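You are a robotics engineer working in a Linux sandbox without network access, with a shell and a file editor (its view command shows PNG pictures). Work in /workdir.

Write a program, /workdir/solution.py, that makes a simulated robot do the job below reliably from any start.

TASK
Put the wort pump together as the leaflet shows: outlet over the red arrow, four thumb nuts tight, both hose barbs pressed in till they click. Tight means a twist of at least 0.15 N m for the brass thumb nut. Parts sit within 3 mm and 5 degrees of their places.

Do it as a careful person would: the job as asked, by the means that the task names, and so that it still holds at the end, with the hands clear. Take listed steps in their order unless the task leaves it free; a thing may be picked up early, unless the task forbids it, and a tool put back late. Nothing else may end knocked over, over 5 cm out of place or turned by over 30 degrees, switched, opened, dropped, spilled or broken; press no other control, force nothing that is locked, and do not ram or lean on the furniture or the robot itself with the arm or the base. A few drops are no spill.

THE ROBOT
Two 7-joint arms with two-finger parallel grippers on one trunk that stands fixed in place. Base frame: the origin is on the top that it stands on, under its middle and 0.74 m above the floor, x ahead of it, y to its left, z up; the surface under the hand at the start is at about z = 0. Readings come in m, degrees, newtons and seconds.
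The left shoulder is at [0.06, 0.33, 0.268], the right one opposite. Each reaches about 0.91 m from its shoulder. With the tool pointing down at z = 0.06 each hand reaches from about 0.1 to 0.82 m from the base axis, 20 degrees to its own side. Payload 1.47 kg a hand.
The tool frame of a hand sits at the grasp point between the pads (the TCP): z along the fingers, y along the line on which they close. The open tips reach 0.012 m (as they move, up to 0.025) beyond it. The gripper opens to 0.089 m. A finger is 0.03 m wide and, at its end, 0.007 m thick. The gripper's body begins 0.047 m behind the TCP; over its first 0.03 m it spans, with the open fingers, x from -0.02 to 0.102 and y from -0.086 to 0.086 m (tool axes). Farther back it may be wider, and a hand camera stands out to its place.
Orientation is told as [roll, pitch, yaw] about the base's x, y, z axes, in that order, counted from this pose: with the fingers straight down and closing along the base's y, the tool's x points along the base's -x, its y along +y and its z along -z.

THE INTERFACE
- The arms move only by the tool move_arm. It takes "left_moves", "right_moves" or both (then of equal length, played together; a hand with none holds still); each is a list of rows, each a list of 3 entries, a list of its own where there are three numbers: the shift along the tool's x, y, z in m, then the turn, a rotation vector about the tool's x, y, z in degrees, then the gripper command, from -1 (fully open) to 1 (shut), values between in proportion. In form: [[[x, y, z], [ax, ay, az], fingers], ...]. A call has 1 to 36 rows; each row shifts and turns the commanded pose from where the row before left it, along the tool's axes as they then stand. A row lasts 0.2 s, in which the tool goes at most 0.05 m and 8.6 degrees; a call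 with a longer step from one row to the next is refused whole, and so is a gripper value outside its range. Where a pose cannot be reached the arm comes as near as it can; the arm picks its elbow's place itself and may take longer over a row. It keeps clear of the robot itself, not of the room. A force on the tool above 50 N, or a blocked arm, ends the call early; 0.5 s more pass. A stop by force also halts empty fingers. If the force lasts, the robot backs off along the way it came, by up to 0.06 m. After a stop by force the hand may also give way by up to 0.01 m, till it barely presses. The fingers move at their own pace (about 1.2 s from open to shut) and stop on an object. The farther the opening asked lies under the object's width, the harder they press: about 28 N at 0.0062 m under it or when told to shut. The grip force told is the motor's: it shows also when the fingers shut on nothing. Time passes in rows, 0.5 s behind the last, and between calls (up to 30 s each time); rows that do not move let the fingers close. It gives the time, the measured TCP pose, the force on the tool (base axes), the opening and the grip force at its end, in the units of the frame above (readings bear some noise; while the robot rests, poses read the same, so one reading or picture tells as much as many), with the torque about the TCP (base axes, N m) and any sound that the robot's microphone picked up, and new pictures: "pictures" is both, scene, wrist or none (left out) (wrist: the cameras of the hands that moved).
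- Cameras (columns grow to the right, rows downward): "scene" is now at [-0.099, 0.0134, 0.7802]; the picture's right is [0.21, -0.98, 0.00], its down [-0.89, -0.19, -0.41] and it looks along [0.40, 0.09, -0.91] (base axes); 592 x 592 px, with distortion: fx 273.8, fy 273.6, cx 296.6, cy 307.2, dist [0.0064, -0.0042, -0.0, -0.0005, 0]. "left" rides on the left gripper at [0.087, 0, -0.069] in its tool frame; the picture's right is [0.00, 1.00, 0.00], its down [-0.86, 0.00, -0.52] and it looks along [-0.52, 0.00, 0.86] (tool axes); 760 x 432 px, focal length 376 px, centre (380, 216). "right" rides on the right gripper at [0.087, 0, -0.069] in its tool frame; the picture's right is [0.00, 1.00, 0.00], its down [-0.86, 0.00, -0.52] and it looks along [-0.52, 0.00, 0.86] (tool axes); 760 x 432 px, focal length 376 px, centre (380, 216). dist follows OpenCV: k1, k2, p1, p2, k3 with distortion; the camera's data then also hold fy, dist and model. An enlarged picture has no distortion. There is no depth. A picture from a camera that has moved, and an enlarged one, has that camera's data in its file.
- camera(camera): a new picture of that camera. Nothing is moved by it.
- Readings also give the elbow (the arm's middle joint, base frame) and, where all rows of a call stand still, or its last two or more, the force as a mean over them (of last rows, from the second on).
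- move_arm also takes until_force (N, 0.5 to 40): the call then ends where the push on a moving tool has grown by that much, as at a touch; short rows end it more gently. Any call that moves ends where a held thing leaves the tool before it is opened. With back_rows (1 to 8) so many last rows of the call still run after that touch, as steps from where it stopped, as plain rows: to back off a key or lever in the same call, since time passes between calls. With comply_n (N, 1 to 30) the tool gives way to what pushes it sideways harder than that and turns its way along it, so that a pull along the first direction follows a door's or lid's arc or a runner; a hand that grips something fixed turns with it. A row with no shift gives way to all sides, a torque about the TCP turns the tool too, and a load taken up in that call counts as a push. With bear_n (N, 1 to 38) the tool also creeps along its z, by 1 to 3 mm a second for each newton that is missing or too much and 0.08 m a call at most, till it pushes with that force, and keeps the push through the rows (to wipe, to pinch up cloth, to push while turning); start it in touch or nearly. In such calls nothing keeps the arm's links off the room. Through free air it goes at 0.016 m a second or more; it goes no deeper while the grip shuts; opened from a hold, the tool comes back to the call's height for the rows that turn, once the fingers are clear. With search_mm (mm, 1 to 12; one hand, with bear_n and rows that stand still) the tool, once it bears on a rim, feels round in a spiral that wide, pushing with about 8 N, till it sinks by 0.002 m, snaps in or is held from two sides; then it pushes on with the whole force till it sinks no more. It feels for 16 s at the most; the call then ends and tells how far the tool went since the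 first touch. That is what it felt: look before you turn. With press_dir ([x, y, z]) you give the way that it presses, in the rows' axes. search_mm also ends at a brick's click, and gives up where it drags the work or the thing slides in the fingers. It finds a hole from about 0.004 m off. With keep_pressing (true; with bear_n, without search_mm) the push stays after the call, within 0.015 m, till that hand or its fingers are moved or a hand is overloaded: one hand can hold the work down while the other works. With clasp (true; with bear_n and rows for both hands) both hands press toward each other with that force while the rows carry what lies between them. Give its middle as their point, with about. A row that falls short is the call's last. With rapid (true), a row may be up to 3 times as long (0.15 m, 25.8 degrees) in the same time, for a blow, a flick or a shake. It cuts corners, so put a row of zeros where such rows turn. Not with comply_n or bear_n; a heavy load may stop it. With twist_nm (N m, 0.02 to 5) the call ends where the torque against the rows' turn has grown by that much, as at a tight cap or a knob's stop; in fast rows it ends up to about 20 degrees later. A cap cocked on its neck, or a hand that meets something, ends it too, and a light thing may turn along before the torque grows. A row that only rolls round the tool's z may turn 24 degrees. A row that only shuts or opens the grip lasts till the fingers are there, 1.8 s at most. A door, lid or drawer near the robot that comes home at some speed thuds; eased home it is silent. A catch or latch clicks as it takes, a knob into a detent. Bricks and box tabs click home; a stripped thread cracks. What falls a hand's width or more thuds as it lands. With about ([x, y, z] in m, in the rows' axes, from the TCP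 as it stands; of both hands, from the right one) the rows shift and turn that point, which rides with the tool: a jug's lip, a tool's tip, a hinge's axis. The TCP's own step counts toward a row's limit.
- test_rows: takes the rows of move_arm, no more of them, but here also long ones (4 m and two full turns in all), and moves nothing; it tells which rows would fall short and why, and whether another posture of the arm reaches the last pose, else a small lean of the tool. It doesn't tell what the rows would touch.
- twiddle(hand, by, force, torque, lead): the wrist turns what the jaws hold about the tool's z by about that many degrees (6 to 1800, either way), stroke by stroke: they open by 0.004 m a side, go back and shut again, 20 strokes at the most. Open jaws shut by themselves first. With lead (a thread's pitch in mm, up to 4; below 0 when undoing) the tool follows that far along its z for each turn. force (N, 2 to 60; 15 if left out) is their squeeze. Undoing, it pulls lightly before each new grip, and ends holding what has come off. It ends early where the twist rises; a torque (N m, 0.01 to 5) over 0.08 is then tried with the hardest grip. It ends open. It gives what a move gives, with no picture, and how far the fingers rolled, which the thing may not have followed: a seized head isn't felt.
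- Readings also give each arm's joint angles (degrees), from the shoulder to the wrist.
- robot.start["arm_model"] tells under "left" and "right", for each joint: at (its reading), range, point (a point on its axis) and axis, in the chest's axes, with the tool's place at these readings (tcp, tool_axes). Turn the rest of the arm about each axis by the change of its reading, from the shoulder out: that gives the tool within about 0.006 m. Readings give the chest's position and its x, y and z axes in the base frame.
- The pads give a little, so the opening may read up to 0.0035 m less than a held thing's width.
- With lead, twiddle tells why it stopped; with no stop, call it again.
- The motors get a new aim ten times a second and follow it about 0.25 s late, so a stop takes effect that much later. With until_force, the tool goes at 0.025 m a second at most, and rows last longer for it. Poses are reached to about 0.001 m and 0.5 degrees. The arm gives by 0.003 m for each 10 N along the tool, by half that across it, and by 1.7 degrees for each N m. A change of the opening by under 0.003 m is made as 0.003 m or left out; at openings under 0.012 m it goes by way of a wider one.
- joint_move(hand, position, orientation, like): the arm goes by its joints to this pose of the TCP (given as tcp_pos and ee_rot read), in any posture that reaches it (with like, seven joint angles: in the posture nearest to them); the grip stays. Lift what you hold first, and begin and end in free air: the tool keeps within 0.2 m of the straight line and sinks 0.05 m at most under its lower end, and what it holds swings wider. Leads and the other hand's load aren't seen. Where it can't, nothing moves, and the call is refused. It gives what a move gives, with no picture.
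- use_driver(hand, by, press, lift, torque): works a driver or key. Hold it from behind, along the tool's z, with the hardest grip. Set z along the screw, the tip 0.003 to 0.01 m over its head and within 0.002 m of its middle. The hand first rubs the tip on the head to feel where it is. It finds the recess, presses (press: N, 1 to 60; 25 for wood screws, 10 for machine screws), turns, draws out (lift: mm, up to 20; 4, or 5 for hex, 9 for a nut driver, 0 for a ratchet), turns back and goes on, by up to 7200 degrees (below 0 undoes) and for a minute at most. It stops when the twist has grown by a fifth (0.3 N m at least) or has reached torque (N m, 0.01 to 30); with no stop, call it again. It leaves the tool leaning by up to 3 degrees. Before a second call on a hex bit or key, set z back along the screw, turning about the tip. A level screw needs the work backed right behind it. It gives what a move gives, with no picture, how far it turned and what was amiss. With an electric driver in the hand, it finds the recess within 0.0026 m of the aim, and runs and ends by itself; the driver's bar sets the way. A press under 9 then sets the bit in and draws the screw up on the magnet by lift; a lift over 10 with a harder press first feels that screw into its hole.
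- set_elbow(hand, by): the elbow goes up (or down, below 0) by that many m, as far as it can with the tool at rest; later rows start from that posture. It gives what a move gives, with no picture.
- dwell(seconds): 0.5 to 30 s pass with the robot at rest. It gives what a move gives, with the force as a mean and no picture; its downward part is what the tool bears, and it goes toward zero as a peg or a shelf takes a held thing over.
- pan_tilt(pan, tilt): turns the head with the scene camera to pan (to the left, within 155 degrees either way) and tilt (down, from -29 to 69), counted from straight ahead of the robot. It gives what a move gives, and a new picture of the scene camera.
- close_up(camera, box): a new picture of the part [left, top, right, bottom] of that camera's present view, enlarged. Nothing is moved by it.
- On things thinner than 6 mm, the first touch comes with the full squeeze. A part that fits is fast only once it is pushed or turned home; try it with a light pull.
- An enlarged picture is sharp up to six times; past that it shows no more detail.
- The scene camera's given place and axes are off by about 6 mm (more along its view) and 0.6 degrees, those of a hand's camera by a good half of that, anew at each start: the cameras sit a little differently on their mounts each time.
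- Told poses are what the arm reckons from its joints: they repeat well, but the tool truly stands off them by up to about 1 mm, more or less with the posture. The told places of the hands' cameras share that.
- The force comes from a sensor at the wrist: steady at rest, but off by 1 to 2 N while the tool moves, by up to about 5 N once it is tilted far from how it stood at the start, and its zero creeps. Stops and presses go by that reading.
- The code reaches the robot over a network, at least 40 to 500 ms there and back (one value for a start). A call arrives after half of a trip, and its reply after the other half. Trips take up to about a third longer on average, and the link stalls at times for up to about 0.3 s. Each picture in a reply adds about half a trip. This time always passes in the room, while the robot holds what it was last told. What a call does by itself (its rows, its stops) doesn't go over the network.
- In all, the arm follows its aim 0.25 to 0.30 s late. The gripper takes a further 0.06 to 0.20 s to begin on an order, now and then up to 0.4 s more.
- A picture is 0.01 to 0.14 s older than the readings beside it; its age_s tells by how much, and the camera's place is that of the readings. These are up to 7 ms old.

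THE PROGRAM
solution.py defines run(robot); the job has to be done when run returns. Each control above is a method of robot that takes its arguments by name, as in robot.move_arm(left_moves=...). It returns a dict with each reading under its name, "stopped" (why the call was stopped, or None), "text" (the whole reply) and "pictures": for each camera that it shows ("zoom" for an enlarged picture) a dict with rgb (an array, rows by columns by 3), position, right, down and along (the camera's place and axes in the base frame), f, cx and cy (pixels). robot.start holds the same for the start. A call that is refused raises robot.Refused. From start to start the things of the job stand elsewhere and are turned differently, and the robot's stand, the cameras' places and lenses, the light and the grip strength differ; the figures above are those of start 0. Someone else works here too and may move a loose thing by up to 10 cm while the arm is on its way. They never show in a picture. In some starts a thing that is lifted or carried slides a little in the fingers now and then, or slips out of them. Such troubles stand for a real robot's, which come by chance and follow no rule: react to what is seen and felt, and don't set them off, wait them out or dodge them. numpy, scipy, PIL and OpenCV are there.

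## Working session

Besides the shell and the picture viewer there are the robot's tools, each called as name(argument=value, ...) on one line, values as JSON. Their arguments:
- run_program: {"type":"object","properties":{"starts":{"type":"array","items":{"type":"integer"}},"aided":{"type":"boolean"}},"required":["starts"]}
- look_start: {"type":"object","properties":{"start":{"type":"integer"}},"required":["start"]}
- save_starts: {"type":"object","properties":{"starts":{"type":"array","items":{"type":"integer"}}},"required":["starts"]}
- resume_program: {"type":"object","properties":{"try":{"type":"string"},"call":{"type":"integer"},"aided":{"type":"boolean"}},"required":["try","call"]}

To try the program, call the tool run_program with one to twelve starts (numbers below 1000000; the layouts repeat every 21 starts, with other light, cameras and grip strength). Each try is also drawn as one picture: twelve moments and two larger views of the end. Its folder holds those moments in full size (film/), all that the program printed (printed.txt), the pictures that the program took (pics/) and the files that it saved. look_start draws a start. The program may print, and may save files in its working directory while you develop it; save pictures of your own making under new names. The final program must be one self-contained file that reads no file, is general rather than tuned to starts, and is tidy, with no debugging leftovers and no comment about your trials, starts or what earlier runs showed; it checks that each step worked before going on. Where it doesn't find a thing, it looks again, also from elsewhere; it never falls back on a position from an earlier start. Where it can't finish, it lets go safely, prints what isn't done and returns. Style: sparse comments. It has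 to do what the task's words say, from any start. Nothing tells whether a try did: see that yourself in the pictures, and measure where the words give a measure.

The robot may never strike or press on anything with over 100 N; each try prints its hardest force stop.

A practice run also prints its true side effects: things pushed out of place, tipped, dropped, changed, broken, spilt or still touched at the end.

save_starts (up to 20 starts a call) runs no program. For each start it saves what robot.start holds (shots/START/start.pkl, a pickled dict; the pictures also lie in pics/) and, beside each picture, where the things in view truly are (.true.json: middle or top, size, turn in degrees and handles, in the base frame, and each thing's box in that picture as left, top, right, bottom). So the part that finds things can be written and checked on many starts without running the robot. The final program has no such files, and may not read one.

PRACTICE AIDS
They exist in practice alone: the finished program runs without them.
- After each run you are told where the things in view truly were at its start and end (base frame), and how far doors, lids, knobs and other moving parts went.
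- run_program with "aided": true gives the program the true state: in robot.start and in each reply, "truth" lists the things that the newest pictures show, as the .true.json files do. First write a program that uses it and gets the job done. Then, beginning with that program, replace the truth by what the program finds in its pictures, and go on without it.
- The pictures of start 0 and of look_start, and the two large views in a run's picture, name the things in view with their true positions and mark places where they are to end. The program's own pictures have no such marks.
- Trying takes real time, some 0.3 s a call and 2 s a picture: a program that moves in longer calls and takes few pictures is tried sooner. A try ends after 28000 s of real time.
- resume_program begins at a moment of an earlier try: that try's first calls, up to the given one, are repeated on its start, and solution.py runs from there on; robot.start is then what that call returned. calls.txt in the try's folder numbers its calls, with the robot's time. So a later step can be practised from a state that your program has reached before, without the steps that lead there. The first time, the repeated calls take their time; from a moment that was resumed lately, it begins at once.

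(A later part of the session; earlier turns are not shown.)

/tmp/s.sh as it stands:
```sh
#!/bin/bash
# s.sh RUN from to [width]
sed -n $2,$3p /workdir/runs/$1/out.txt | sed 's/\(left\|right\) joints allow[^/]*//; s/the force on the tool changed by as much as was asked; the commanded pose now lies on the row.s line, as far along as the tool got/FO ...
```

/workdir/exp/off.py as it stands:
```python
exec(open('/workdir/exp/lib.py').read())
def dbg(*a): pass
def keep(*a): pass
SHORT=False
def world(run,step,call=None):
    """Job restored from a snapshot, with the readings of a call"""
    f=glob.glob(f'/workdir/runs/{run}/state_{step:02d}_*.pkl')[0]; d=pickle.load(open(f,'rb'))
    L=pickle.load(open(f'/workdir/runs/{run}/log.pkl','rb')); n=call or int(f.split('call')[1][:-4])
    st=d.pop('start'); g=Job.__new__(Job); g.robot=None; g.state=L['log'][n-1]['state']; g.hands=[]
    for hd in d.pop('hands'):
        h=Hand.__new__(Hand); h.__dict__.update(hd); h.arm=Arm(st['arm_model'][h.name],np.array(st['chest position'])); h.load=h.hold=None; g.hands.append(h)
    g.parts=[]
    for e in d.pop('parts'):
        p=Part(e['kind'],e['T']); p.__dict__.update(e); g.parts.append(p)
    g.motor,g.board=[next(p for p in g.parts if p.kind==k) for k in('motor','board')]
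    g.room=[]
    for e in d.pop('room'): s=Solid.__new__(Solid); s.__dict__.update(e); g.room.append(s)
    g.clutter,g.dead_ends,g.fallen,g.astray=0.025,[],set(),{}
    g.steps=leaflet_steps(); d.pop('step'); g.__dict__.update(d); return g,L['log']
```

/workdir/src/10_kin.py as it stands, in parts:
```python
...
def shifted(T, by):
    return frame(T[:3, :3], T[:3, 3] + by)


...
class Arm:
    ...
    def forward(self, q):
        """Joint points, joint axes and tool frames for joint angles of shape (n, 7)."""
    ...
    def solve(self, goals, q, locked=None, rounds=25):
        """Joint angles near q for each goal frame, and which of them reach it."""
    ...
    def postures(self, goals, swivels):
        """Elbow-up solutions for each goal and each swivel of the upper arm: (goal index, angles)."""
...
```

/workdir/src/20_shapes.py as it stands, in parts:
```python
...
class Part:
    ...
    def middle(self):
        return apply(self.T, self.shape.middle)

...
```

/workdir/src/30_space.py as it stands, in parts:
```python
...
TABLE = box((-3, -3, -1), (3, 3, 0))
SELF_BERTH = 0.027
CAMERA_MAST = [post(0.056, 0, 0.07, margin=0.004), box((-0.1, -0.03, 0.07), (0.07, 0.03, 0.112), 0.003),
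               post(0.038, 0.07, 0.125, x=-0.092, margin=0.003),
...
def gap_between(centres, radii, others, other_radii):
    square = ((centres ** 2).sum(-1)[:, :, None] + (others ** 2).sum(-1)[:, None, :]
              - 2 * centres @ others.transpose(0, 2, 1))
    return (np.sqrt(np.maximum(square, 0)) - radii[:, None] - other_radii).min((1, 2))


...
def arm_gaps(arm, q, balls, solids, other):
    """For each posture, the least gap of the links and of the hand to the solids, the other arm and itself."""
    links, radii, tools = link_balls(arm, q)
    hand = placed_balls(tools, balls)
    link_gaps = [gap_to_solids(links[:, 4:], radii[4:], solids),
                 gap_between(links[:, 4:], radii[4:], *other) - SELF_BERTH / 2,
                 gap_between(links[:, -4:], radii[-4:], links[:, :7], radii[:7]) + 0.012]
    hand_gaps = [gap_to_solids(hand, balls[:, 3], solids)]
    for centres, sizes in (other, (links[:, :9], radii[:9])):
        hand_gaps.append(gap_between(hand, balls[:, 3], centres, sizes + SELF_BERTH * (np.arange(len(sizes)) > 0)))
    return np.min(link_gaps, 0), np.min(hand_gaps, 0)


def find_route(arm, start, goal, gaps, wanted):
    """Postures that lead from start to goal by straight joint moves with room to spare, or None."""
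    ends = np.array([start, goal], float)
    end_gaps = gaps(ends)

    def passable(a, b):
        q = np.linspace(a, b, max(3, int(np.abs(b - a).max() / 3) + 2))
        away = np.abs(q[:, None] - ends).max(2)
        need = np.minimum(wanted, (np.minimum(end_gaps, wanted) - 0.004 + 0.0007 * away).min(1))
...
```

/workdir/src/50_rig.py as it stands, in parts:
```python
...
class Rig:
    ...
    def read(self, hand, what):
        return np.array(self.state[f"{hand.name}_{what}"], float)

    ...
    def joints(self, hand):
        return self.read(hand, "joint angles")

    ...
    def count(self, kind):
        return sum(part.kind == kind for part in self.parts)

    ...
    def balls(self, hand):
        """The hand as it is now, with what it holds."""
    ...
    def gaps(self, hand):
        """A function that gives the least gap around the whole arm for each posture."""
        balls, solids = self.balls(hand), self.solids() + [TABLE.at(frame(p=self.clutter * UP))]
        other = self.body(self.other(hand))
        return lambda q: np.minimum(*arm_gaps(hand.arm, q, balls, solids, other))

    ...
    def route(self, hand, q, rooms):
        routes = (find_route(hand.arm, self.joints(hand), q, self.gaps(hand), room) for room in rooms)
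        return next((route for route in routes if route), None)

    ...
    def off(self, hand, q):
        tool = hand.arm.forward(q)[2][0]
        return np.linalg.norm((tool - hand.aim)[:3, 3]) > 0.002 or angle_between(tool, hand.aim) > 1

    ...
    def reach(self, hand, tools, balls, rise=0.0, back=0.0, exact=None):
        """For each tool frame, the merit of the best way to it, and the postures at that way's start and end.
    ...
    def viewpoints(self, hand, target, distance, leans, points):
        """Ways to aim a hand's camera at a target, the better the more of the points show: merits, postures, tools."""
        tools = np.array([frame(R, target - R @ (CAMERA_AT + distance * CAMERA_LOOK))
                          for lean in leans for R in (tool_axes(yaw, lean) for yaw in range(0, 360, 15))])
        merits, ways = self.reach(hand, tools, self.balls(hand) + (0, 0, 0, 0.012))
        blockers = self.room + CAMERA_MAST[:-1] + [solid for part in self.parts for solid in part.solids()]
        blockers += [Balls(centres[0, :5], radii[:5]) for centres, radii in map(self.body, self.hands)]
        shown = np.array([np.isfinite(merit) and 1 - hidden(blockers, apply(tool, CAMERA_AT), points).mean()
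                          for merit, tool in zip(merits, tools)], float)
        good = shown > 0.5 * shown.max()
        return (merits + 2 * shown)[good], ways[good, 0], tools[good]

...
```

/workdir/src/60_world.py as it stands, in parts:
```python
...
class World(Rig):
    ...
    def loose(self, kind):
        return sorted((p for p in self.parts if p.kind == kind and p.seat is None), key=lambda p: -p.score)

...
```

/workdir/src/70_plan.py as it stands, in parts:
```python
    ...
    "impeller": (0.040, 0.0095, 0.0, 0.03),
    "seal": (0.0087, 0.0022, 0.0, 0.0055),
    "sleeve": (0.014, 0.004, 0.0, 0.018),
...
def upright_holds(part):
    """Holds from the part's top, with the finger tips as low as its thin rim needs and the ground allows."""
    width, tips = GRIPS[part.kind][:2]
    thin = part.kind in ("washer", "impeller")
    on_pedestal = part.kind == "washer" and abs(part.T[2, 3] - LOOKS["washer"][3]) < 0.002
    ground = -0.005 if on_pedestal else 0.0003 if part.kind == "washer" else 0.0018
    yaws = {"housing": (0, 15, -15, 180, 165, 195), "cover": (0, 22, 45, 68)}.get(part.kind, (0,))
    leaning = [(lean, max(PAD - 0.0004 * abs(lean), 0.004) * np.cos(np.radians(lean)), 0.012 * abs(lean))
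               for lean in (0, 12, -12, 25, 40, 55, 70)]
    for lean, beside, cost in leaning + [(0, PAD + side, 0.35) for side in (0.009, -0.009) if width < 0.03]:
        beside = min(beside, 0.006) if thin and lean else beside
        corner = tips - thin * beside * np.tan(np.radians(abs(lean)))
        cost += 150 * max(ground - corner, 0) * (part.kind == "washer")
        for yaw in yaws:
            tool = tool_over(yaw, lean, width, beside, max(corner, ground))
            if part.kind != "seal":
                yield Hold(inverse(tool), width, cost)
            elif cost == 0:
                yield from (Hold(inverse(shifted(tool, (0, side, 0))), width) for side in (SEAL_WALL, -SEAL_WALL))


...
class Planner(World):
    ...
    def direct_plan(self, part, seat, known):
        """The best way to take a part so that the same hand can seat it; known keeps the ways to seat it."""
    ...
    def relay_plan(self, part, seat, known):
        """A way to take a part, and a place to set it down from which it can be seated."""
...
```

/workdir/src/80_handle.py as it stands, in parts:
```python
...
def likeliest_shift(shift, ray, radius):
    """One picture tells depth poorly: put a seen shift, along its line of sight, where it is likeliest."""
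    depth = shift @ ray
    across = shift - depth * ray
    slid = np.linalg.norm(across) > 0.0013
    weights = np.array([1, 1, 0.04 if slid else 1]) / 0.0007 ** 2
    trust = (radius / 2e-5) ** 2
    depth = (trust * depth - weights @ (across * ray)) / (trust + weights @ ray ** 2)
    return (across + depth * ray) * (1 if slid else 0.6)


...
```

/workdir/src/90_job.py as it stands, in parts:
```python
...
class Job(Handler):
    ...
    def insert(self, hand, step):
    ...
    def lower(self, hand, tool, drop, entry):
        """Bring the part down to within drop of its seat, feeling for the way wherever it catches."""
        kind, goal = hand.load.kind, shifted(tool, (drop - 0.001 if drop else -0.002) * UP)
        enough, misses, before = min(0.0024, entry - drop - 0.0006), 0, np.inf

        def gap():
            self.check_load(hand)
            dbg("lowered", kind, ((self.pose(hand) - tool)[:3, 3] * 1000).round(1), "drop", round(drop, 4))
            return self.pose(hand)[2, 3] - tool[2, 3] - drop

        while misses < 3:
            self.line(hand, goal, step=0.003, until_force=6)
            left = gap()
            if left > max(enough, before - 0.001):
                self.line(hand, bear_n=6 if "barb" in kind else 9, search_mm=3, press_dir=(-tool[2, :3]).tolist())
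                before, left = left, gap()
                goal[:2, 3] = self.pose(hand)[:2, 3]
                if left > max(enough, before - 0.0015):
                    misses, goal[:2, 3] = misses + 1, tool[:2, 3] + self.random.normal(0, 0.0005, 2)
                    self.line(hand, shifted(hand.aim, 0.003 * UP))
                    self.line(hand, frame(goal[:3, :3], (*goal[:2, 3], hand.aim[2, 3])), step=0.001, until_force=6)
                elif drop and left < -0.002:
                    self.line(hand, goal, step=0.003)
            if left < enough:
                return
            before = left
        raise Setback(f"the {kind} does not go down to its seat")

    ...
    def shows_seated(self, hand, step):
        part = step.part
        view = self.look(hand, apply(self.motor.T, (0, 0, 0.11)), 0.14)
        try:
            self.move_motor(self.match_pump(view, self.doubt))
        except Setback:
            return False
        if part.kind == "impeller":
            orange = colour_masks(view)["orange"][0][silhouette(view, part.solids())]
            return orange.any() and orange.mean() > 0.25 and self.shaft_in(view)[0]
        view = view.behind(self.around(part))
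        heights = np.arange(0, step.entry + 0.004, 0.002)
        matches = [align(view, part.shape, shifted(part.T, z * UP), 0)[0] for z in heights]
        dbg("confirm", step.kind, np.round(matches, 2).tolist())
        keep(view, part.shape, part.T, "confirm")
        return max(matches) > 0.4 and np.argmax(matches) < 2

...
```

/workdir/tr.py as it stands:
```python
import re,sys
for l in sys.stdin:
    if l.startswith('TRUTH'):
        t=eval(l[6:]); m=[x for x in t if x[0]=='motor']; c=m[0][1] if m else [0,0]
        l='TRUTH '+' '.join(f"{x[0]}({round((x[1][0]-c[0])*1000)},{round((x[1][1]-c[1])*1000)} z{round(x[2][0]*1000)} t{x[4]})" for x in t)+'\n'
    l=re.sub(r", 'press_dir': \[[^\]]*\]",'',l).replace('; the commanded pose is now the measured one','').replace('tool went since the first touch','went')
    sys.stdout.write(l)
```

```bash
cd /workdir; /tmp/s.sh 028_start112 221 302; echo; /tmp/s.sh 028_start112 374 457
```

```text
=== step 5 seal real 450
plan seal [ 0.141 -0.043  0.039] 0 right lean 0 merit 1.42 False
   156 joint r [0.1474, -0.0193, 0.1311] [0.0, 0.2, 165.1] F [-0.2, 0.6, 0.1] w 0.0264 0.0  
   158 move_ r [0.1479, -0.019, 0.1312] [0.1, 0.1, 165.0] F [-0.3, 0.7, -0.3] w 0.0183 0.0  
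measure seal 0.92 0.85 [ 0.1414 -0.0423  0.036 ] 0.0
   160 move_ r [0.1478, -0.0187, 0.1113] [0.2, 0.1, 165.1] F [-0.7, 0.4, 0.2] w 0.0183 0.0  
   161 move_ r [0.1479, -0.0188, 0.081] [0.2, 0.1, 165.0] F [-0.3, 0.5, 0.0] w 0.0183 0.1 {uf7} 
   162 move_ r [0.1479, -0.0183, 0.0633] [0.1, 0.2, 165.0] F [-0.5, 0.3, 0.3] w 0.0183 0.0 {uf7} 
   163 move_ r [0.1478, -0.0184, 0.0634] [0.1, 0.2, 165.0] F [-0.4, 0.5, 0.5] w 0.0084 27.8  
   164 move_ r [0.1478, -0.0186, 0.0813] [0.1, 0.1, 165.0] F [-0.2, 0.4, 0.0] w 0.0084 27.6 {uf14} 
   165 move_ r [0.1476, -0.0186, 0.1313] [0.1, 0.2, 165.1] F [-0.1, 0.7, -0.1] w 0.0084 28.2  
   166 move_ r [0.2273, 0.0278, 0.2233] [-0.2, 0.3, 113.5] F [-0.1, 0.5, 0.2] w 0.0084 28.3  
   167 joint r [0.2276, 0.0276, 0.2231] [-0.2, 0.3, 113.6] F [-0.3, 0.3, 0.3] w 0.0084 27.8  
   168 move_ r [0.3195, 0.1155, 0.2083] [0.2, 0.0, 112.6] F [-0.3, 0.3, 0.1] w 0.0084 28.0  
in hand seal 0.79 0.67 shift [ 0.5  0.5 -2.3] [ 0.4  0.5 -2.1] turn [0. 0. 0.] [0.  5.3 0. ]
SETBACK no way to seat the seal as it is held 
   170 move_ r [0.3593, 0.1167, 0.2412] [0.1, 0.0, 120.0] F [-0.2, 0.5, 0.1] w 0.0084 27.7  
   171 move_ r [0.4577, 0.1878, 0.0995] [0.0, 0.0, 119.9] F [0.0, 0.2, 0.1] w 0.0084 27.8  
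   172 move_ r [0.4578, 0.1887, 0.0513] [0.0, -0.1, 120.0] F [-0.1, 0.9, 0.3] w 0.0084 27.5  
   173 move_ r [0.4575, 0.1885, 0.0274] [0.0, 0.0, 119.9] F [-0.7, 0.5, 3.0] w 0.0084 27.6 {uf4} 
   174 move_ r [0.4572, 0.1884, 0.0252] [0.0, 0.0, 120.0] F [-0.7, 0.2, 0.9] w 0.0144 0.1  
   175 move_ r [0.457, 0.1879, 0.0653] [0.0, 0.0, 120.0] F [-0.1, 0.5, 0.2] w 0.0144 0.0  
   176 move_ r [0.4571, 0.1883, 0.0964] [-0.1, 0.0, 120.0] F [-0.1, 0.7, 0.6] w 0.0144 0.0  
plan seal [0.435 0.175 0.003] 0 right lean 0 merit 1.41 False
   177 joint r [0.4568, 0.1881, 0.0951] [0.0, 0.0, 120.0] F [-0.4, 0.7, 0.1] w 0.0144 0.0  
   179 move_ r [0.457, 0.1877, 0.0954] [0.0, 0.0, 120.0] F [-0.3, 0.4, 0.3] w 0.0195 0.1  
measure seal 0.93 0.86 [ 0.4359  0.1761 -0.    ] 0.0
   181 move_ r [0.4575, 0.1883, 0.0764] [0.0, 0.0, 120.0] F [-0.8, 0.1, 0.4] w 0.0195 0.1  
   182 move_ r [0.4576, 0.1884, 0.046] [0.0, 0.0, 120.0] F [-0.3, 0.4, 0.2] w 0.0195 0.0 {uf7} 
   183 move_ r [0.4571, 0.1885, 0.0272] [0.0, 0.0, 120.0] F [0.1, 0.2, 0.2] w 0.0195 0.0 {uf7} 
   184 move_ r [0.4572, 0.1887, 0.0275] [0.0, 0.0, 120.0] F [-0.1, 0.3, 0.2] w 0.0084 27.5  
   185 move_ r [0.4573, 0.188, 0.0454] [0.0, 0.0, 120.0] F [-0.3, 0.2, 0.2] w 0.0084 27.6 {uf14} 
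   186 move_ r [0.457, 0.1879, 0.0951] [0.0, 0.0, 120.0] F [-0.1, 0.1, -0.2] w 0.0084 28.4  
   187 move_ r [0.3952, 0.168, 0.1721] [-0.1, 0.2, 123.7] F [-0.4, 0.7, 0.4] w 0.0 22.5  / stopped in row 5 (right hand): the held thing left the tool
   188 dwell {'seconds': 0.5} 
SETBACK the seal has left the right hand 
   189 joint r [0.3136, 0.0164, 0.2637] [-0.3, 0.1, 121.0] F [-0.1, 0.4, 0.0] w 0.0 22.4  
   190 joint r [0.2611, -0.3304, 0.4553] [0.2, 0.0, 67.1] F [-0.1, 0.5, 0.0] w 0.0 23.1  
   191 joint l [0.4087, 0.2133, 0.199] [-0.2, 0.1, -119.9] F [-0.1, -0.2, -0.2] w 0.0447 0.1  
   193 joint l [0.4111, 0.1582, 0.0985] [0.0, 0.1, 30.0] F [-0.1, -0.2, 0.4] w 0.0447 0.1  
   195 joint l [0.4245, 0.2034, 0.1347] [0.1, 14.9, -149.8] F [0.0, -1.2, -0.9] w 0.0447 0.1  
   196 joint l [0.4107, 0.1578, 0.0984] [0.0, 14.9, -149.9] F [0.0, -1.2, -0.9] w 0.0447 0.1  
   198 joint l [0.4039, 0.1965, 0.0914] [-0.1, -14.9, -60.0] F [0.2, 0.2, 0.4] w 0.0447 0.0  
located seal 0.96 0.79 [0.4208 0.164  0.0032] 0 145
plan seal [0.421 0.164 0.003] 0 left lean 0 merit 1.46 False
   200 joint l [0.4456, 0.1683, 0.0956] [0.2, 0.0, -80.5] F [0.1, -0.1, 0.1] w 0.0447 0.0  
   202 move_ l [0.4453, 0.1683, 0.0954] [0.2, 0.0, -80.4] F [0.0, -0.1, 0.0] w 0.0189 0.1  
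measure seal 0.97 0.71 [0.4208 0.1642 0.    ] 144.6
   204 move_ l [0.4446, 0.1684, 0.0752] [0.1, 0.0, -80.4] F [-0.1, 0.1, 0.4] w 0.0189 0.1  
   205 move_ l [0.4446, 0.1684, 0.0452] [0.2, 0.0, -80.4] F [0.1, -0.2, 0.1] w 0.0189 0.0 {uf7} 
   206 move_ l [0.4446, 0.1684, 0.0269] [0.2, 0.0, -80.4] F [0.0, 0.0, -0.1] w 0.0189 0.1 {uf7} 
   207 move_ l [0.4444, 0.1685, 0.0269] [0.2, 0.0, -80.4] F [-0.1, 0.1, 0.1] w 0.0084 27.8  
   208 move_ l [0.4447, 0.1687, 0.0452] [0.2, -0.1, -80.4] F [0.0, 0.1, 0.0] w 0.0084 27.9 {uf14} 
   209 move_ l [0.4444, 0.1681, 0.0954] [0.2, 0.0, -80.4] F [0.0, -0.3, 0.3] w 0.0084 27.7  
   210 move_ l [0.433, 0.2201, 0.2089] [0.2, 0.0, -80.4] F [-0.1, -0.1, -0.4] w 0.0084 27.8  
   211 move_ l [0.3209, 0.1033, 0.2075] [-0.3, -0.1, -97.3] F [-0.3, 0.0, -0.3] w 0.0084 28.1  
   212 joint l [0.3213, 0.1034, 0.2078] [-0.3, -0.1, -97.3] F [-0.4, -0.3, 0.1] w 0.0084 28.3  
in hand seal 0.68 0.72 shift [ 0.7 -0.5 -1.7] [ 0.1 -0.4 -0.7] turn [0. 0. 0.] [ 0.1 -0.4 -0. ]
pump 0.59 0.73 [0.8 1.6 0.2] 0.42
   215 move_ l [0.3222, 0.1047, 0.1423] [0.0, 0.2, -97.3] F [0.0, -0.2, 0.0] w 0.0084 27.6 {uf7} 
   216 move_ l [0.3226, 0.1043, 0.1376] [0.1, 0.1, -97.3] F [0.2, -0.4, 1.6] w 0.0084 27.9 {uf6} 
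lowered seal [0.2 0.1 5.2] drop 0.0055
   217 move_ l [0.3222, 0.1045, 0.1375] [0.1, 0.1, -97.3] F [-2.2, 0.3, 3.7] w 0.0141 0.1  
   218 move_ l [0.3228, 0.1045, 0.1768] [0.0, 0.1, -97.4] F [0.1, -0.2, 0.1] w 0.0144 0.1  
   219 move_ l [0.3227, 0.1047, 0.2072] [0.0, 0.1, -97.4] F [0.3, -0.3, 0.0] w 0.0144 0.1  
pump 0.73 0.72 [-0.2 -0.1  0.2] 0.1
confirm seal [0.96, 0.96, 0.79, 0.65, 0.6]
TRUTH motor(0,0 z0 t0) housing(-12,-8 z66 t0) shaft(0,1 z69 t0) washer(-1,2 z78 t0) impeller(-1,1 z83 t0) washer(0,1 z106 t0) seal(0,1 z106 t0)

=== step 8 sleeve real 819
plan sleeve [0.331 0.344 0.009] 0 left lean 0 merit 1.35 False
   272 joint l [0.3409, 0.3509, 0.1232] [-0.2, 0.1, -30.0] F [-0.1, 0.2, 0.1] w 0.0192 0.1  
   273 joint l [0.331, 0.3439, 0.0982] [0.0, 0.2, -30.1] F [0.0, 0.2, 0.0] w 0.0192 0.1  
   275 move_ l [0.3309, 0.344, 0.0982] [0.0, 0.2, -30.1] F [0.0, 0.2, 0.1] w 0.024 0.0  
measure sleeve 0.84 0.49 [0.3315 0.3441 0.    ] 0.0
   277 move_ l [0.3314, 0.3443, 0.0775] [0.0, 0.2, -30.1] F [0.2, 0.3, 0.7] w 0.024 0.1  
   278 move_ l [0.3319, 0.3445, 0.0478] [0.0, 0.2, -30.1] F [-0.1, 0.1, 0.0] w 0.024 0.2 {uf7} 
   279 move_ l [0.3315, 0.3441, 0.0289] [0.0, 0.2, -30.1] F [0.1, 0.1, 0.2] w 0.024 0.0 {uf7} 
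   280 move_ l [0.3317, 0.3441, 0.0291] [0.0, 0.2, -30.1] F [0.1, 0.2, 0.4] w 0.0135 27.6  
   281 move_ l [0.3315, 0.3441, 0.0475] [0.0, 0.1, -30.2] F [0.1, 0.3, 0.0] w 0.0135 27.8 {uf14} 
   282 move_ l [0.3313, 0.3443, 0.0977] [0.0, 0.1, -30.1] F [-0.1, -0.1, -0.1] w 0.0135 28.2  
   283 move_ l [0.3335, 0.3263, 0.1739] [0.0, 0.2, -30.2] F [0.3, 0.1, -0.2] w 0.0135 27.9  
   284 move_ l [0.3262, 0.2495, 0.1821] [0.0, 0.0, -82.6] F [-0.1, 0.0, 0.1] w 0.0135 27.8  
   285 move_ l [0.2981, 0.1758, 0.1903] [0.0, -0.2, -134.8] F [0.3, 0.0, 0.3] w 0.0135 28.1  
   286 move_ l [0.2497, 0.113, 0.1982] [0.1, 0.0, 172.7] F [0.1, 0.2, 0.0] w 0.0135 27.8  
in hand sleeve 0.78 0.75 shift [ 1.9 -0.1 -2.9] [-0.2 -0.1 -0.4] turn [0. 0. 0.] [-0.2  3.4 -0. ]
pump 0.73 0.62 [ 0.5 -0.1  1.3] 0.43
   289 move_ l [0.251, 0.112, 0.1654] [0.1, 0.0, 172.8] F [0.0, 0.3, 0.3] w 0.0135 28.0 {uf7} 
   290 move_ l [0.2511, 0.112, 0.1581] [0.1, 0.0, 172.8] F [-0.2, 0.2, 0.5] w 0.0135 27.6 {uf6} / stopped in row 4 (left hand): FORCE
lowered sleeve [ 0.5 -0.5 33.7] drop 0.0
   291 move_ l [0.251, 0.1118, 0.1579] [0.1, 0.0, 172.8] F [-0.3, 0.2, 0.7] w 0.0135 27.6 {uf6} / stopped in row 3 (left hand): FORCE
lowered sleeve [ 0.4 -0.7 33.5] drop 0.0
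   292 move_ l [0.2499, 0.111, 0.123] [-0.4, -0.1, 173.2] F [0.1, 0.6, 0.2] w 0.0135 28.4 {'bear_n': 9, 'search_mm': 3} / the left went: [-0.0004, -0.001, -0.0003] / stopped in row 1 (left h
lowered sleeve [-0.7 -1.5 -1.4] drop 0.0
   293 move_ l [0.2497, 0.111, 0.1229] [-0.4, -0.1, 173.1] F [0.1, 0.0, 0.0] w 0.0195 0.0  
   294 move_ l [0.249, 0.1111, 0.1632] [-0.4, -0.1, 173.2] F [0.2, 0.2, 0.0] w 0.0195 0.0  
   295 move_ l [0.2492, 0.111, 0.1934] [-0.3, 0.0, 173.2] F [0.1, 0.0, 0.3] w 0.0195 0.1  
pump 0.67 0.57 [-0.1  0.2 -0. ] 0.13
confirm sleeve [0.32, 0.21, 0.2, 0.17, 0.05, 0.01, 0.02, 0.08, 0.14, 0.07, 0.02, 0.08, 0.07, 0.0, -0.01, -0.02, 0.02, 0.0, -0.02, -0.03, -0.01]
   297 joint l [0.2612, 0.3303, 0.455] [0.2, 0.2, -138.3] F [-0.1, 0.0, 0.0] w 0.0195 0.1  
   298 joint r [0.304, 0.0964, 0.1864] [0.0, 10.1, -60.1] F [-0.2, 0.8, 0.2] w 0.0192 0.1  
pump 0.72 0.75 [-1.4 -0.6 -1.3] 0.37
confirm sleeve [0.62, 0.69, 0.69, 0.71, 0.71, 0.74, 0.64, 0.45, 0.34, 0.29, 0.22, 0.13, 0.04, -0.01, -0.09, -0.12, -0.04, 0.01, 0.17, 0.24, 0.2]
   300 joint r [0.2608, -0.3296, 0.4555] [0.3, 0.2, -110.4] F [-0.3, 0.5, 0.7] w 0.0192 0.0  
   301 joint l [0.235, 0.1044, 0.1722] [0.0, -15.2, 29.7] F [0.1, -0.8, -0.9] w 0.0195 0.0  
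   303 joint l [0.2291, 0.1097, 0.2109] [-0.1, -15.2, 29.8] F [-0.2, -0.9, -0.9] w 0.0195 0.0  
   304 joint l [0.257, 0.0986, 0.1719] [0.1, -15.0, 120.1] F [-0.4, -0.1, -0.2] w 0.0195 0.1  
   306 joint l [0.2128, 0.0886, 0.2248] [-0.1, -14.9, 119.9] F [-0.3, 0.0, -0.1] w 0.0195 0.1  
   307 joint l [0.2313, 0.1022, 0.1704] [0.0, 15.0, -149.8] F [-0.1, -0.6, -0.9] w 0.0195 0.0  
located sleeve 0.6 0.53 [0.2484 0.1106 0.1045] 9 26
SETBACK the sleeve is not on its seat 
plan sleeve [0.248 0.111 0.104] 9 left lean 0 merit 1.4 False
   309 joint l [0.2252, 0.1078, 0.2083] [0.1, 15.0, -149.9] F [-0.2, -0.7, -0.5] w 0.0195 0.1  
   310 joint l [0.2587, 0.1156, 0.2143] [4.5, -7.9, 175.4] F [-0.3, 0.9, 0.6] w 0.0195 0.0  
   312 move_ l [0.2586, 0.1156, 0.2143] [4.5, -7.9, 175.4] F [-0.3, 0.6, 0.4] w 0.0249 0.0  
measure sleeve 0.41 0.53 [0.2477 0.1103 0.0956] 25.6
   314 move_ l [0.2563, 0.1145, 0.1948] [4.4, -8.0, 175.4] F [0.1, 0.6, 0.7] w 0.0249 0.0  
   315 move_ l [0.2521, 0.1124, 0.1653] [4.4, -7.9, 175.4] F [0.3, 0.5, 0.5] w 0.0243 0.1 {uf7} 
   316 move_ l [0.2521, 0.1127, 0.125] [4.5, -7.9, 175.4] F [0.0, 0.6, 0.7] w 0.0243 0.0 {uf7} 
   317 move_ l [0.2521, 0.1128, 0.1255] [4.4, -7.9, 175.4] F [-0.1, 1.5, 1.8] w 0.0135 27.8  
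   318 move_ l [0.2521, 0.1128, 0.1657] [4.5, -7.9, 175.4] F [0.0, 0.7, 0.2] w 0.0135 27.4 {uf14} 
   319 move_ l [0.2591, 0.1156, 0.2146] [4.5, -7.9, 175.4] F [0.0, 0.5, 0.3] w 0.0135 28.0  
   320 move_ l [0.2498, 0.1123, 0.1998] [0.2, -0.3, 172.5] F [-0.1, 0.1, 0.1] w 0.0135 27.7  
   321 joint l [0.2494, 0.1123, 0.1999] [0.2, -0.2, 172.5] F [0.2, 0.0, 0.2] w 0.0135 27.4  
in hand sleeve 0.64 0.73 shift [ 3.9 -0.5 -2.9] [ 0.5 -0.3  0.1] turn [0. 0. 0.] [ 0.3 12.   0. ]
pump 0.73 0.62 [1.5 0.7 1.2] 0.3
   324 move_ l [0.2498, 0.1125, 0.1666] [-0.1, 0.1, 172.5] F [0.2, -0.1, 0.1] w 0.0135 27.8 {uf7} 
   325 move_ l [0.2495, 0.1119, 0.1612] [-0.1, 0.1, 172.5] F [-0.5, -0.1, 0.4] w 0.0132 27.7 {uf6} / stopped in row 5 (left hand): FORCE
lowered sleeve [-0.5 -0.5 35.3] drop 0.0
   326 move_ l [0.2496, 0.1119, 0.1613] [-0.1, 0.1, 172.5] F [-0.6, -0.1, 0.5] w 0.0132 28.3 {uf6} / stopped in row 2 (left hand): FORCE
lowered sleeve [-0.4 -0.5 35.4] drop 0.0
   327 move_ l [0.2501, 0.1119, 0.1259] [0.3, -2.0, 172.6] F [0.8, -0.5, 1.0] w 0.0132 27.5 {'bear_n': 9, 'search_mm': 3} / the left went: [0.0007, 0.0003, -0.0351] / stopped in row 1 (left 
lowered sleeve [ 0.1 -0.5 -0. ] drop 0.0
   328 move_ l [0.2501, 0.1119, 0.1258] [0.3, -1.9, 172.5] F [0.2, 0.1, 0.1] w 0.0195 0.0  
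   329 move_ l [0.2496, 0.1124, 0.166] [0.3, -1.9, 172.6] F [0.2, 0.1, 0.2] w 0.0195 0.0  
   330 move_ l [0.2503, 0.112, 0.1965] [0.4, -1.8, 172.6] F [0.0, -0.1, 0.3] w 0.0195 0.1  
pump 0.67 0.58 [-0.2 -0.2 -0.3] 0.08
confirm sleeve [0.53, 0.34, 0.3, 0.25, 0.14, 0.06, 0.09, 0.15, 0.18, 0.09, 0.09, 0.09, 0.04, -0.0, -0.02, -0.01, 0.01, 0.01, -0.02, -0.02, -0.02]
TRUTH motor(0,0 z0 t0) housing(-12,-8 z66 t0) shaft(0,1 z69 t0) washer(0,2 z78 t0) impeller(-1,1 z83 t0) washer(0,1 z106 t0) seal(0,1 z106 t0) sleeve(-7,-47 z94 t0) sleeve(6,48 z94 t0) sleev
```

```bash
cd /workdir; for s in 105 112 115; do echo == $s; grep "^in hand\|^lowered\|^plan" runs/028_start$s/out.txt | sed 's/in hand //; s/  */ /g; s/\[ /[/g; s/turn.*\] \[/tilt[/' | awk '/^plan/{h=$(NF-5)" "$(NF-3); if(l)print l; l=substr($(NF-5),1,1) $(NF-3); next} /^lowered/{match($0,/\[[^]]*\]/); l=l" L"substr($0,RSTART,RLENGTH); next} {l=l" "$0} END{print l}' | cut -c1-230; done
```

```text
== 105
r0 housing 0.74 0.76 shift [-0.3 -0.5 -0.2] [-0.2 -0.3 -0.1] tilt[-0.2 0.1 0. ] L[0.4 0.1 32.7] L[0.5 0.1 32.7] L[1.1 -0.1 -0. ]
r12 shaft 0.58 0.56 shift [-0.2 -0.1 -0.1] [-0.1 -0. -0.1] tilt[-0.3 -20.9 0.1] L[0. 0. 3.7]
r0 washer 0.74 0.82 shift [-0.2 -0.5 -0.7] [-0.2 -0.3 -0.3] tilt[-0.7 0.1 -0. ] L[-0.2 0.2 35.1]
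l0
l0 impeller 0.75 0.76 shift [-0.5 0.1 0.4] [-0.1 0.1 0.1] tilt[-0. 0.1 0. ] L[-0. 0.1 18.8]
l0 washer 0.87 0.92 shift [-0.9 0.3 0.1] [-0.3 0.2 -0.2] tilt[-0.9 0.2 -0. ] L[-0. 0.4 6.6]
l0 seal 0.8 0.8 shift [0. 0.1 -0.1] [-0. 0.1 -0. ] tilt[0.1 -0.9 0. ] L[0.1 -0.3 2.9]
l0 sleeve 0.86 0.86 shift [1.7 0.1 -2. ] [0. 0.1 -0.2] tilt[-0. -0.5 0. ] L[0. -0.2 36.4] L[0.5 -0.3 36.9] L[0.2 0.7 1.2]
l0 sleeve 0.81 0.81 shift [1.1 -0.2 -1.9] [-0.1 -0.1 -0.3] tilt[0.1 -0.6 0. ] L[-0.2 -0.1 0.8]
r0 sleeve 0.75 0.75 shift [2.4 0.1 -2.7] [0.1 0.1 -0.2] tilt[-0.3 -0.2 -0. ] L[0.2 0.7 1. ]
r12 sleeve 0.84 0.84 shift [1.7 -0.1 -2.6] [-0.1 -0.1 -0.3] tilt[0.2 -0.8 0. ] L[-0.1 -0.1 0.1]
l0 cover 0.82 0.84 shift [-0.9 0.1 0.6] [-0.4 0.1 0.2] tilt[-0. 0.4 -0.1] L[-0.3 -0.1 0.8]
l0 nut 0.77 0.75 shift [0.7 -0.1 -1.5] [-0.1 -0. -0.3] tilt[-0.1 -2.4 -0. ] L[0.2 -0.3 1. ]
l0 nut 0.76 0.75 shift [0.6 0.3 -1. ] [-0.1 0.2 -0.2] tilt[-0. -1.9 -0. ] L[-0.3 0. 1.4]
l12 nut 0.75 0.83 shift [-0. 0.2 -1.5] [-0.4 0.1 -0.5] tilt[-0. -1.9 0. ] L[0.7 -0.1 0.6]
l40 nut 0.77 0.8 shift [3.6 0. -4.2] [0.1 0. -0.6] tilt[0. -1.5 0. ] L[-0.1 0.5 1.9]
l75 blue barb 0.91 0.92 shift [0.4 0.1 -1.3] [-0.1 0.1 -0.3] tilt[0.2 0.6 0. ] L[0.1 -0.1 8.3] L[0.1 -0.1 0. ]
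== 112
r0 housing 0.81 0.81 shift [-0.6 -0.1 -0.1] [-0.3 -0. -0.1] tilt[-0. 0.1 0.3] L[-0.2 0.6 44.1] L[-0.1 0.6 44.1] L[2. 1.2 1.3]
l12
l12 shaft 0.73 0.87 shift [0.3 0.1 -1.3] [-0.2 0.1 -0.2] tilt[-0.7 -1.1 -0. ] L[0.2 -0.6 6.7]
l0 washer 0.86 0.86 shift [0.2 -0.4 -1.5] [-0.3 -0.3 -0.5] tilt[0.3 0.3 0. ] L[-0.7 -0. 35.1]
l0 impeller 0.68 0.67 shift [0.3 -0.2 -1.4] [-0.2 -0.1 -0.5] tilt[0. -0.3 -0. ] L[0.2 -0.3 20.4]
r0 washer 0.89 0.92 shift [0. 0.3 -1.3] [-0.3 0.2 -0.4] tilt[0.8 0.5 -0. ] L[0.4 0.6 7. ]
r0 seal 0.79 0.67 shift [0.5 0.5 -2.3] [0.4 0.5 -2.1] tilt[0. 5.3 0. ]
r0
l0 seal 0.68 0.72 shift [0.7 -0.5 -1.7] [0.1 -0.4 -0.7] tilt[0.1 -0.4 -0. ] L[0.2 0.1 5.2]
r0 sleeve 0.88 0.75 shift [2.1 -0.7 -3.2] [-0.1 -0.3 -0.4] tilt[-0. 12.8 -0. ] L[-0. -0.4 34.8] L[0.1 -0.2 35. ] L[-0.4 -0.9 -0.7]
l0 sleeve 0.76 0.84 shift [2.5 -0.1 -3.3] [-0.1 -0.1 -0.4] tilt[-0.5 -0.6 -0. ] L[0.3 -0.4 0.6]
l0 sleeve 0.78 0.75 shift [1.9 -0.1 -2.9] [-0.2 -0.1 -0.4] tilt[-0.2 3.4 -0. ] L[0.5 -0.5 33.7] L[0.4 -0.7 33.5] L[-0.7 -1.5 -1.4]
l0 sleeve 0.64 0.73 shift [3.9 -0.5 -2.9] [0.5 -0.3 0.1] tilt[0.3 12. 0. ] L[-0.5 -0.5 35.3] L[-0.4 -0.5 35.4] L[0.1 -0.5 -0. ]
r12 sleeve 0.86 0.78 shift [1.4 0.2 -3.2] [-0.3 0.2 -0.5] tilt[-0.1 4. -0. ] L[0.5 0.1 35.3] L[0.5 -0.1 26.4] L[0.4 0.3 26.4] L[0.1 -2. 0.6]
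l0 cover 0.9 0.9 shift [-0.5 -0.5 -1.6] [-0.4 -0.5 -1.7] tilt[-0.1 -0. 0.2] L[0.2 -0.3 8.3] L[0.2 -0.3 8.4] L[-1.1 -0.1 -0.6]
l0 nut 0.73 0.77 shift [1.7 -0.3 -3.1] [-0.2 -0.2 -0.6] tilt[-0.1 -2.3 0. ] L[0.2 0.3 2.5] L[0.3 0.1 2.2]
l0 nut 0.75 0.83 shift [1.9 -0.1 -3.9] [0.4 -0.1 -2.3] tilt[-0. -2.1 -0. ] nut 0.76 0.82 shift [1.5 0.1 -1.6] [0.1 0. -0.1] tilt[-0. -2. 0.] L[-0. 0.5 1.1]
r0
r0
r0
r0
r12
r0
r12
r0
r0
== 115
l0
l0 housing 0.71 0.73 shift [-0.6 0.6 1.4] [-0.2 0.4 0.6] tilt[0.2 0.3 -0. ] L[0.7 -0.1 42.3] L[0.6 -0.1 42.3] L[1.3 1.1 31.5] L[1.3 1.2 -0.4]
l12 shaft 0.65 0.85 shift [1. 0.2 -0.6] [0.3 0.1 0.1] tilt[0.8 -1.4 0. ] L[-0.2 0.3 3.6]
l0 washer 0.65 0.69 shift [0.3 0.3 -1.4] [-0.3 0.1 -0.4] tilt[-0.5 -1.5 -0. ] L[0.2 -0.1 34.5]
r12 impeller 0.61 0.64 shift [-1.8 0.2 1.5] [-0.5 0.1 0.2] tilt[-0. 0.8 0. ] L[-0.4 0.2 20.6]
l12 washer 0.73 0.8 shift [-1.5 0.7 -0.1] [-0.6 0.7 -1.2] tilt[-1. -0.1 -0. ] L[-0. -0.8 7. ]
l0 seal 0.83 0.93 shift [0.2 0.8 0.4] [0.2 0.5 0.2] tilt[-0.2 -0.2 -0. ] L[0.3 0. 4.7]
l0 sleeve 0.79 0.79 shift [1.3 0.4 -2.8] [-0.3 0.2 -0.5] tilt[0.2 -0.2 0. ] L[0.1 -0.4 1.1]
l0
l0 sleeve 0.83 0.83 shift [1.3 0.6 -2.3] [-0.2 0.4 -0.3] tilt[-0.1 -0.4 0. ] L[0.4 -0.2 35.7] L[0.1 -0.2 0.8]
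r0 sleeve 0.84 0.85 shift [2.7 0.5 -3.6] [0. 0.3 -0.3] tilt[0.1 -0.5 0. ] L[-0. -0.4 0.1]
r12 sleeve 0.68 0.73 shift [2. -0.1 -4.2] [0.8 -0.1 -2.9] tilt[0. 0.3 0. ] sleeve 0.71 0.72 shift [1.1 0.4 -0.7] [0.2 0.2 0.1] tilt[0. 0.1 -0. ] L[0.7 0.4 3.1] L[0.7 0.4 3.1] L[0.7 1.3 3. ] L[0.6 0.3 3. ] L[0.8 1.2 2.8] L[0.9 0.4 
l0 cover 0.84 0.86 shift [0.3 0.9 0. ] [0.1 0.6 0. ] tilt[0.1 0. 0.1] L[0.5 -0.4 -0.1]
l0 nut 0.71 0.78 shift [0.9 0.8 -2. ] [-0.2 0.5 -0.4] tilt[0.3 -2.8 -0. ] L[0.7 0.2 2.1]
r0 nut 0.73 0.76 shift [1.2 -0. -2.7] [-0.2 0. -0.5] tilt[-0. -1.5 -0. ] L[-0.4 -0.2 0.2]
r12 nut 0.7 0.75 shift [2.2 0.3 -2.7] [0.1 0.2 -0.3] tilt[0.1 -3. -0. ] L[-0.3 -0.2 0.4]
```

```bash
cd /workdir; python - <<'E'
import re
def sub(f,a,b,n=1):
    s=open(f).read(); assert s.count(a)>=1,(f,a); assert n==0 or s.count(a)==n,(f,a,s.count(a)); open(f,'w').write(s.replace(a,b))
f='src/30_space.py'
sub(f,'''    for centres, sizes in (other, (links[:, :9], radii[:9])):
        hand_gaps.append(gap_between(hand, balls[:, 3], centres, sizes + SELF_BERTH * (np.arange(len(sizes)) > 0)))
''','''    for centres, sizes in (other, (links[:, :9], radii[:9])):
        berths = np.tile(SELF_BERTH * (np.arange(len(sizes)) > 0), (len(balls), 1))
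        berths[balls[:, 0] > 0.05, 1:4] = CAMERA_BERTH
        hand_gaps.append(gap_between(hand, balls[:, 3], centres, sizes + berths))
''')
sub(f,'SELF_BERTH = 0.027\n','SELF_BERTH, CAMERA_BERTH = 0.027, 0.006\n')
s=open(f).read()
i=s.index('def find_route(')
s=s[:i]+'''def scattered_postures(arm, ends, rng):
    """Postures above the two ends, and folded ones between them."""
    tools = arm.forward(ends)[2]
    offsets = np.c_[rng.normal(0, 0.06, (60, 2)), rng.uniform(0.01, 0.22, 60)]
    goals = np.array([shifted(tools[i % 2], d) for i, d in enumerate(offsets)])
    near, reached = arm.solve(goals, ends[np.arange(60) % 2])
    free = ends[0] + rng.uniform(-0.2, 1.2, (260, 7)) * (ends[1] - ends[0])
    free[:, 0] += rng.normal(0, 25, 260)
    free[:, 1], free[:, 3] = rng.uniform(-60, 15, 260), rng.uniform(85, 150, 260)
    free[:, 4] *= 0.5
    free[:, 5] = 180 - free[:, 1] - free[:, 3]
    return np.clip(np.vstack([near[reached], free]), arm.low + 3, arm.high - 3)


def linking_postures(arm, ends, allowed, rng):
    """A chain of small moves between the two ends, found by growing a tree from each; empty if they do not meet."""
    trees, shares = [[[end]] for end in ends], np.linspace(0, 1, 13)[1:, None]
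    for side in np.arange(50) % 2:
        mine, other = trees[side], trees[1 - side]
        tips = np.array([path[-1] for path in mine])
        met = [other[k] for k in rng.integers(len(other) // 2, len(other), 16)]
        sources = [np.argmin(np.linalg.norm(tips - path[-1], axis=1)) for path in met]
        sources += list(rng.integers(len(mine), size=32))
        strays = tips[sources[16:]] + rng.normal(0, 25, (32, 7)) * (rng.random((32, 7)) < 0.35)
        moves = np.vstack([[path[-1] for path in met], np.clip(strays, arm.low + 3, arm.high - 3)]) - tips[sources]
        lengths = np.maximum(np.abs(moves).max(1) / 36, 1)
        q = tips[sources, None] + shares * (moves / lengths[:, None])[:, None]
        for k, steps in enumerate(np.cumprod(allowed(q.reshape(-1, 7)).reshape(-1, 12), 1).sum(1)):
            if k < 16 and steps == 12 and lengths[k] == 1:
                return np.array(mine[sources[k]] + met[k])
            if steps > 2:
                mine.append(mine[sources[k]] + [q[k, steps - 1 if steps == 12 else steps - 2]])
    return np.zeros((0, 7))


def find_route(arm, start, goal, gaps, wanted, rng):
    """Postures that lead from start to goal by straight joint moves with room to spare, or None."""
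    ends = np.array([start, goal], float)
    end_gaps = gaps(ends)

    def allowed(q):
        away = np.abs(q[:, None] - ends).max(2)
        return gaps(q) >= np.minimum(wanted, (np.minimum(end_gaps, wanted) - 0.004 + 0.0007 * away).min(1))

    def passable(a, b):
        return allowed(np.linspace(a, b, max(3, int(np.abs(b - a).max() / 3) + 2))).all()

    def by_way_of(stops):
        nodes, checked = np.vstack([ends, stops]), set()
        heights = arm.forward(nodes)[2][:, 2, 3]
        length = (np.linalg.norm((nodes[:, None] - nodes) * (1, 1, 0.6, 1, 0.5, 0.5, 0.3), axis=2)
                  + 80 * np.abs(heights[:, None] + heights))
        for _ in range(400):
            total, before = dijkstra(length, indices=0, return_predecessors=True)
            if not np.isfinite(total[1]):
                break
            path = [1]
            while path[0]:
                path.insert(0, before[path[0]])
            for a, b in zip(path, path[1:]):
                if (a, b) not in checked and not passable(nodes[a], nodes[b]):
                    length[a, b] = length[b, a] = np.inf
                    break
                checked.add((a, b))
            else:
                return list(nodes[path[1:]])
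        return None

    if passable(*ends):
        return [ends[1]]
    stops = scattered_postures(arm, ends, rng)
    return (by_way_of(stops[gaps(stops) > min(wanted, end_gaps.min() + 0.01)][:140])
            or by_way_of(linking_postures(arm, ends, allowed, rng)))
'''
open(f,'w').write(s)
f='src/50_rig.py'
sub(f,'self.gaps(hand), room) for room in rooms)','self.gaps(hand), room, self.random) for room in rooms)')
sub(f,'''        merits, ways = self.reach(hand, tools, self.balls(hand) + (0, 0, 0, 0.012))
        blockers''','''        merits, ways = self.reach(hand, tools, self.balls(hand) + (0, 0, 0, 0.012))
        if np.isfinite(merits).sum() < 8 and distance < 0.3:
            return self.viewpoints(hand, target, distance + 0.045, leans, points)
        blockers''')
f='src/70_plan.py'
sub(f,'for lean in (0, 12, -12, 25, 40, 55, 70)]','for lean in (0, 12, -12, 25, -25, 40, 47, 55, 70)]')
sub(f,'"seal": (0.0087, 0.0022, 0.0, 0.0055)','"seal": (0.0087, 0.0022, 0.0, 0.0065)')
f='src/80_handle.py'
sub(f,'    slid = np.linalg.norm(across) > 0.0013\n','    slid = np.linalg.norm(across) > (0.0013 if across[2] < 0 else 0.0026)\n')
f='src/90_job.py'
sub(f,'''        enough, misses, before = min(0.0024, entry - drop - 0.0006), 0, np.inf
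''','''        enough = np.clip(entry - drop - 0.0006, -0.0002, 0.005 if entry > 0.03 else 0.0024)
        misses, before = 0, np.inf
''')
sub(f,'return max(matches) > 0.4 and np.argmax(matches) < 2','return max(matches[:2]) > max(0.4, 0.96 * max(matches))')
E
cat > /tmp/r1.py <<'E'
exec(open('/workdir/exp/off.py').read())
import time
for run,step in (('028_start112',13),('028_start115',14)):
  g,L=world(run,step); g.random=np.random.default_rng(0); g.variety=0
  st=g.steps[step]
  for p in g.loose('nut'):
    t=time.time(); w=g.direct_plan(p,st.rest,{})
    if not w: print('no direct'); w=(g.relay_plan(p,st.rest,{}) or [None])[0]
    print(p.middle.round(3), w and (w.hand.name,round(w.hold.lean),round(w.merit,2),w.postures.round().tolist()),time.time()-t)
    if w:
        h=w.hand; gaps=g.gaps(h); print(gaps(np.array([g.joints(h),*w.postures])))
        for room in (.025,.015,.015,.008,.008):
            t=time.time(); r=find_route(h.arm,g.joints(h),w.postures[0],gaps,room,g.random); print(room,r and np.round(r).astype(int).tolist(),round(time.time()-t,1))
E
python /tmp/r1.py
```

```text
[0.103 0.241 0.008] ('right', 47, np.float64(0.88), [[83.0, 16.0, 0.0, 131.0, 127.0, 20.0, -144.0], [85.0, 27.0, -1.0, 122.0, 133.0, 21.0, -149.0]]) 0.7287693023681641
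[ 0.05504789 -0.01396124 -0.01807797]
0.025 [[73, -10, -3, 149, 90, 25, -117], [83, 16, 0, 131, 127, 20, -144]] 0.3
0.015 [[69, 0, -5, 141, 88, 29, -119], [83, 16, 0, 131, 127, 20, -144]] 0.1
0.015 [[71, 16, -2, 116, 77, 27, -102], [79, 8, -1, 139, 117, 22, -139], [83, 16, 0, 131, 127, 20, -144]] 0.3
0.008 [[71, -1, -3, 142, 93, 26, -121], [83, 16, 0, 131, 127, 20, -144]] 0.2
0.008 [[69, 3, -4, 138, 92, 28, -122], [83, 16, 0, 131, 127, 20, -144]] 0.1
[-0.035 -0.116  0.008] ('right', 0, np.float64(1.42), [[114.0, -38.0, 0.0, 173.0, 0.0, 45.0, 84.0], [114.0, -19.0, 0.0, 176.0, 0.0, 23.0, 84.0]]) 0.2629258632659912
[ 0.05504789  0.02672553 -0.01960611]
0.025 [[68, 2, -26, 112, 4, 63, 144], [84, -38, 11, 173, 0, 62, 120], [114, -38, 0, 173, 0, 45, 84]] 2.2
0.015 [[80, -38, 0, 173, 0, 66, 84], [114, -38, 0, 173, 0, 45, 84]] 2.0
0.015 [[103, -24, -13, 157, -23, 69, 107], [105, -29, -18, 169, -10, 60, 85], [114, -38, 0, 173, 0, 45, 84]] 2.4
0.008 [[77, -32, -5, 173, 0, 58, 95], [114, -38, 0, 173, 0, 45, 84]] 2.5
0.008 [[101, -11, -40, 137, 4, 76, 126], [114, -38, -21, 173, 0, 58, 94], [114, -38, 0, 173, 0, 45, 84]] 1.9
[ 0.082 -0.239  0.008] ('left', 47, np.float64(0.91), [[79.0, 17.0, 0.0, 131.0, 103.0, 29.0, -136.0], [81.0, 27.0, 1.0, 123.0, 110.0, 28.0, -141.0]]) 0.674431562423706
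[ 0.05509286 -0.0137838  -0.0180645 ]
0.025 [[72, 7, -6, 139, 88, 37, -130], [79, 17, 0, 131, 103, 29, -136]] 0.1
0.015 [[76, 7, -3, 137, 89, 33, -125], [79, 17, 0, 131, 103, 29, -136]] 0.1
0.015 [[73, -13, -4, 155, 84, 34, -123], [79, 17, 0, 131, 103, 29, -136]] 0.2
0.008 [[72, 10, -5, 133, 85, 36, -125], [79, 17, 0, 131, 103, 29, -136]] 0.1
0.008 [[70, 8, -7, 142, 90, 39, -136], [79, 17, 0, 131, 103, 29, -136]] 0.1
```

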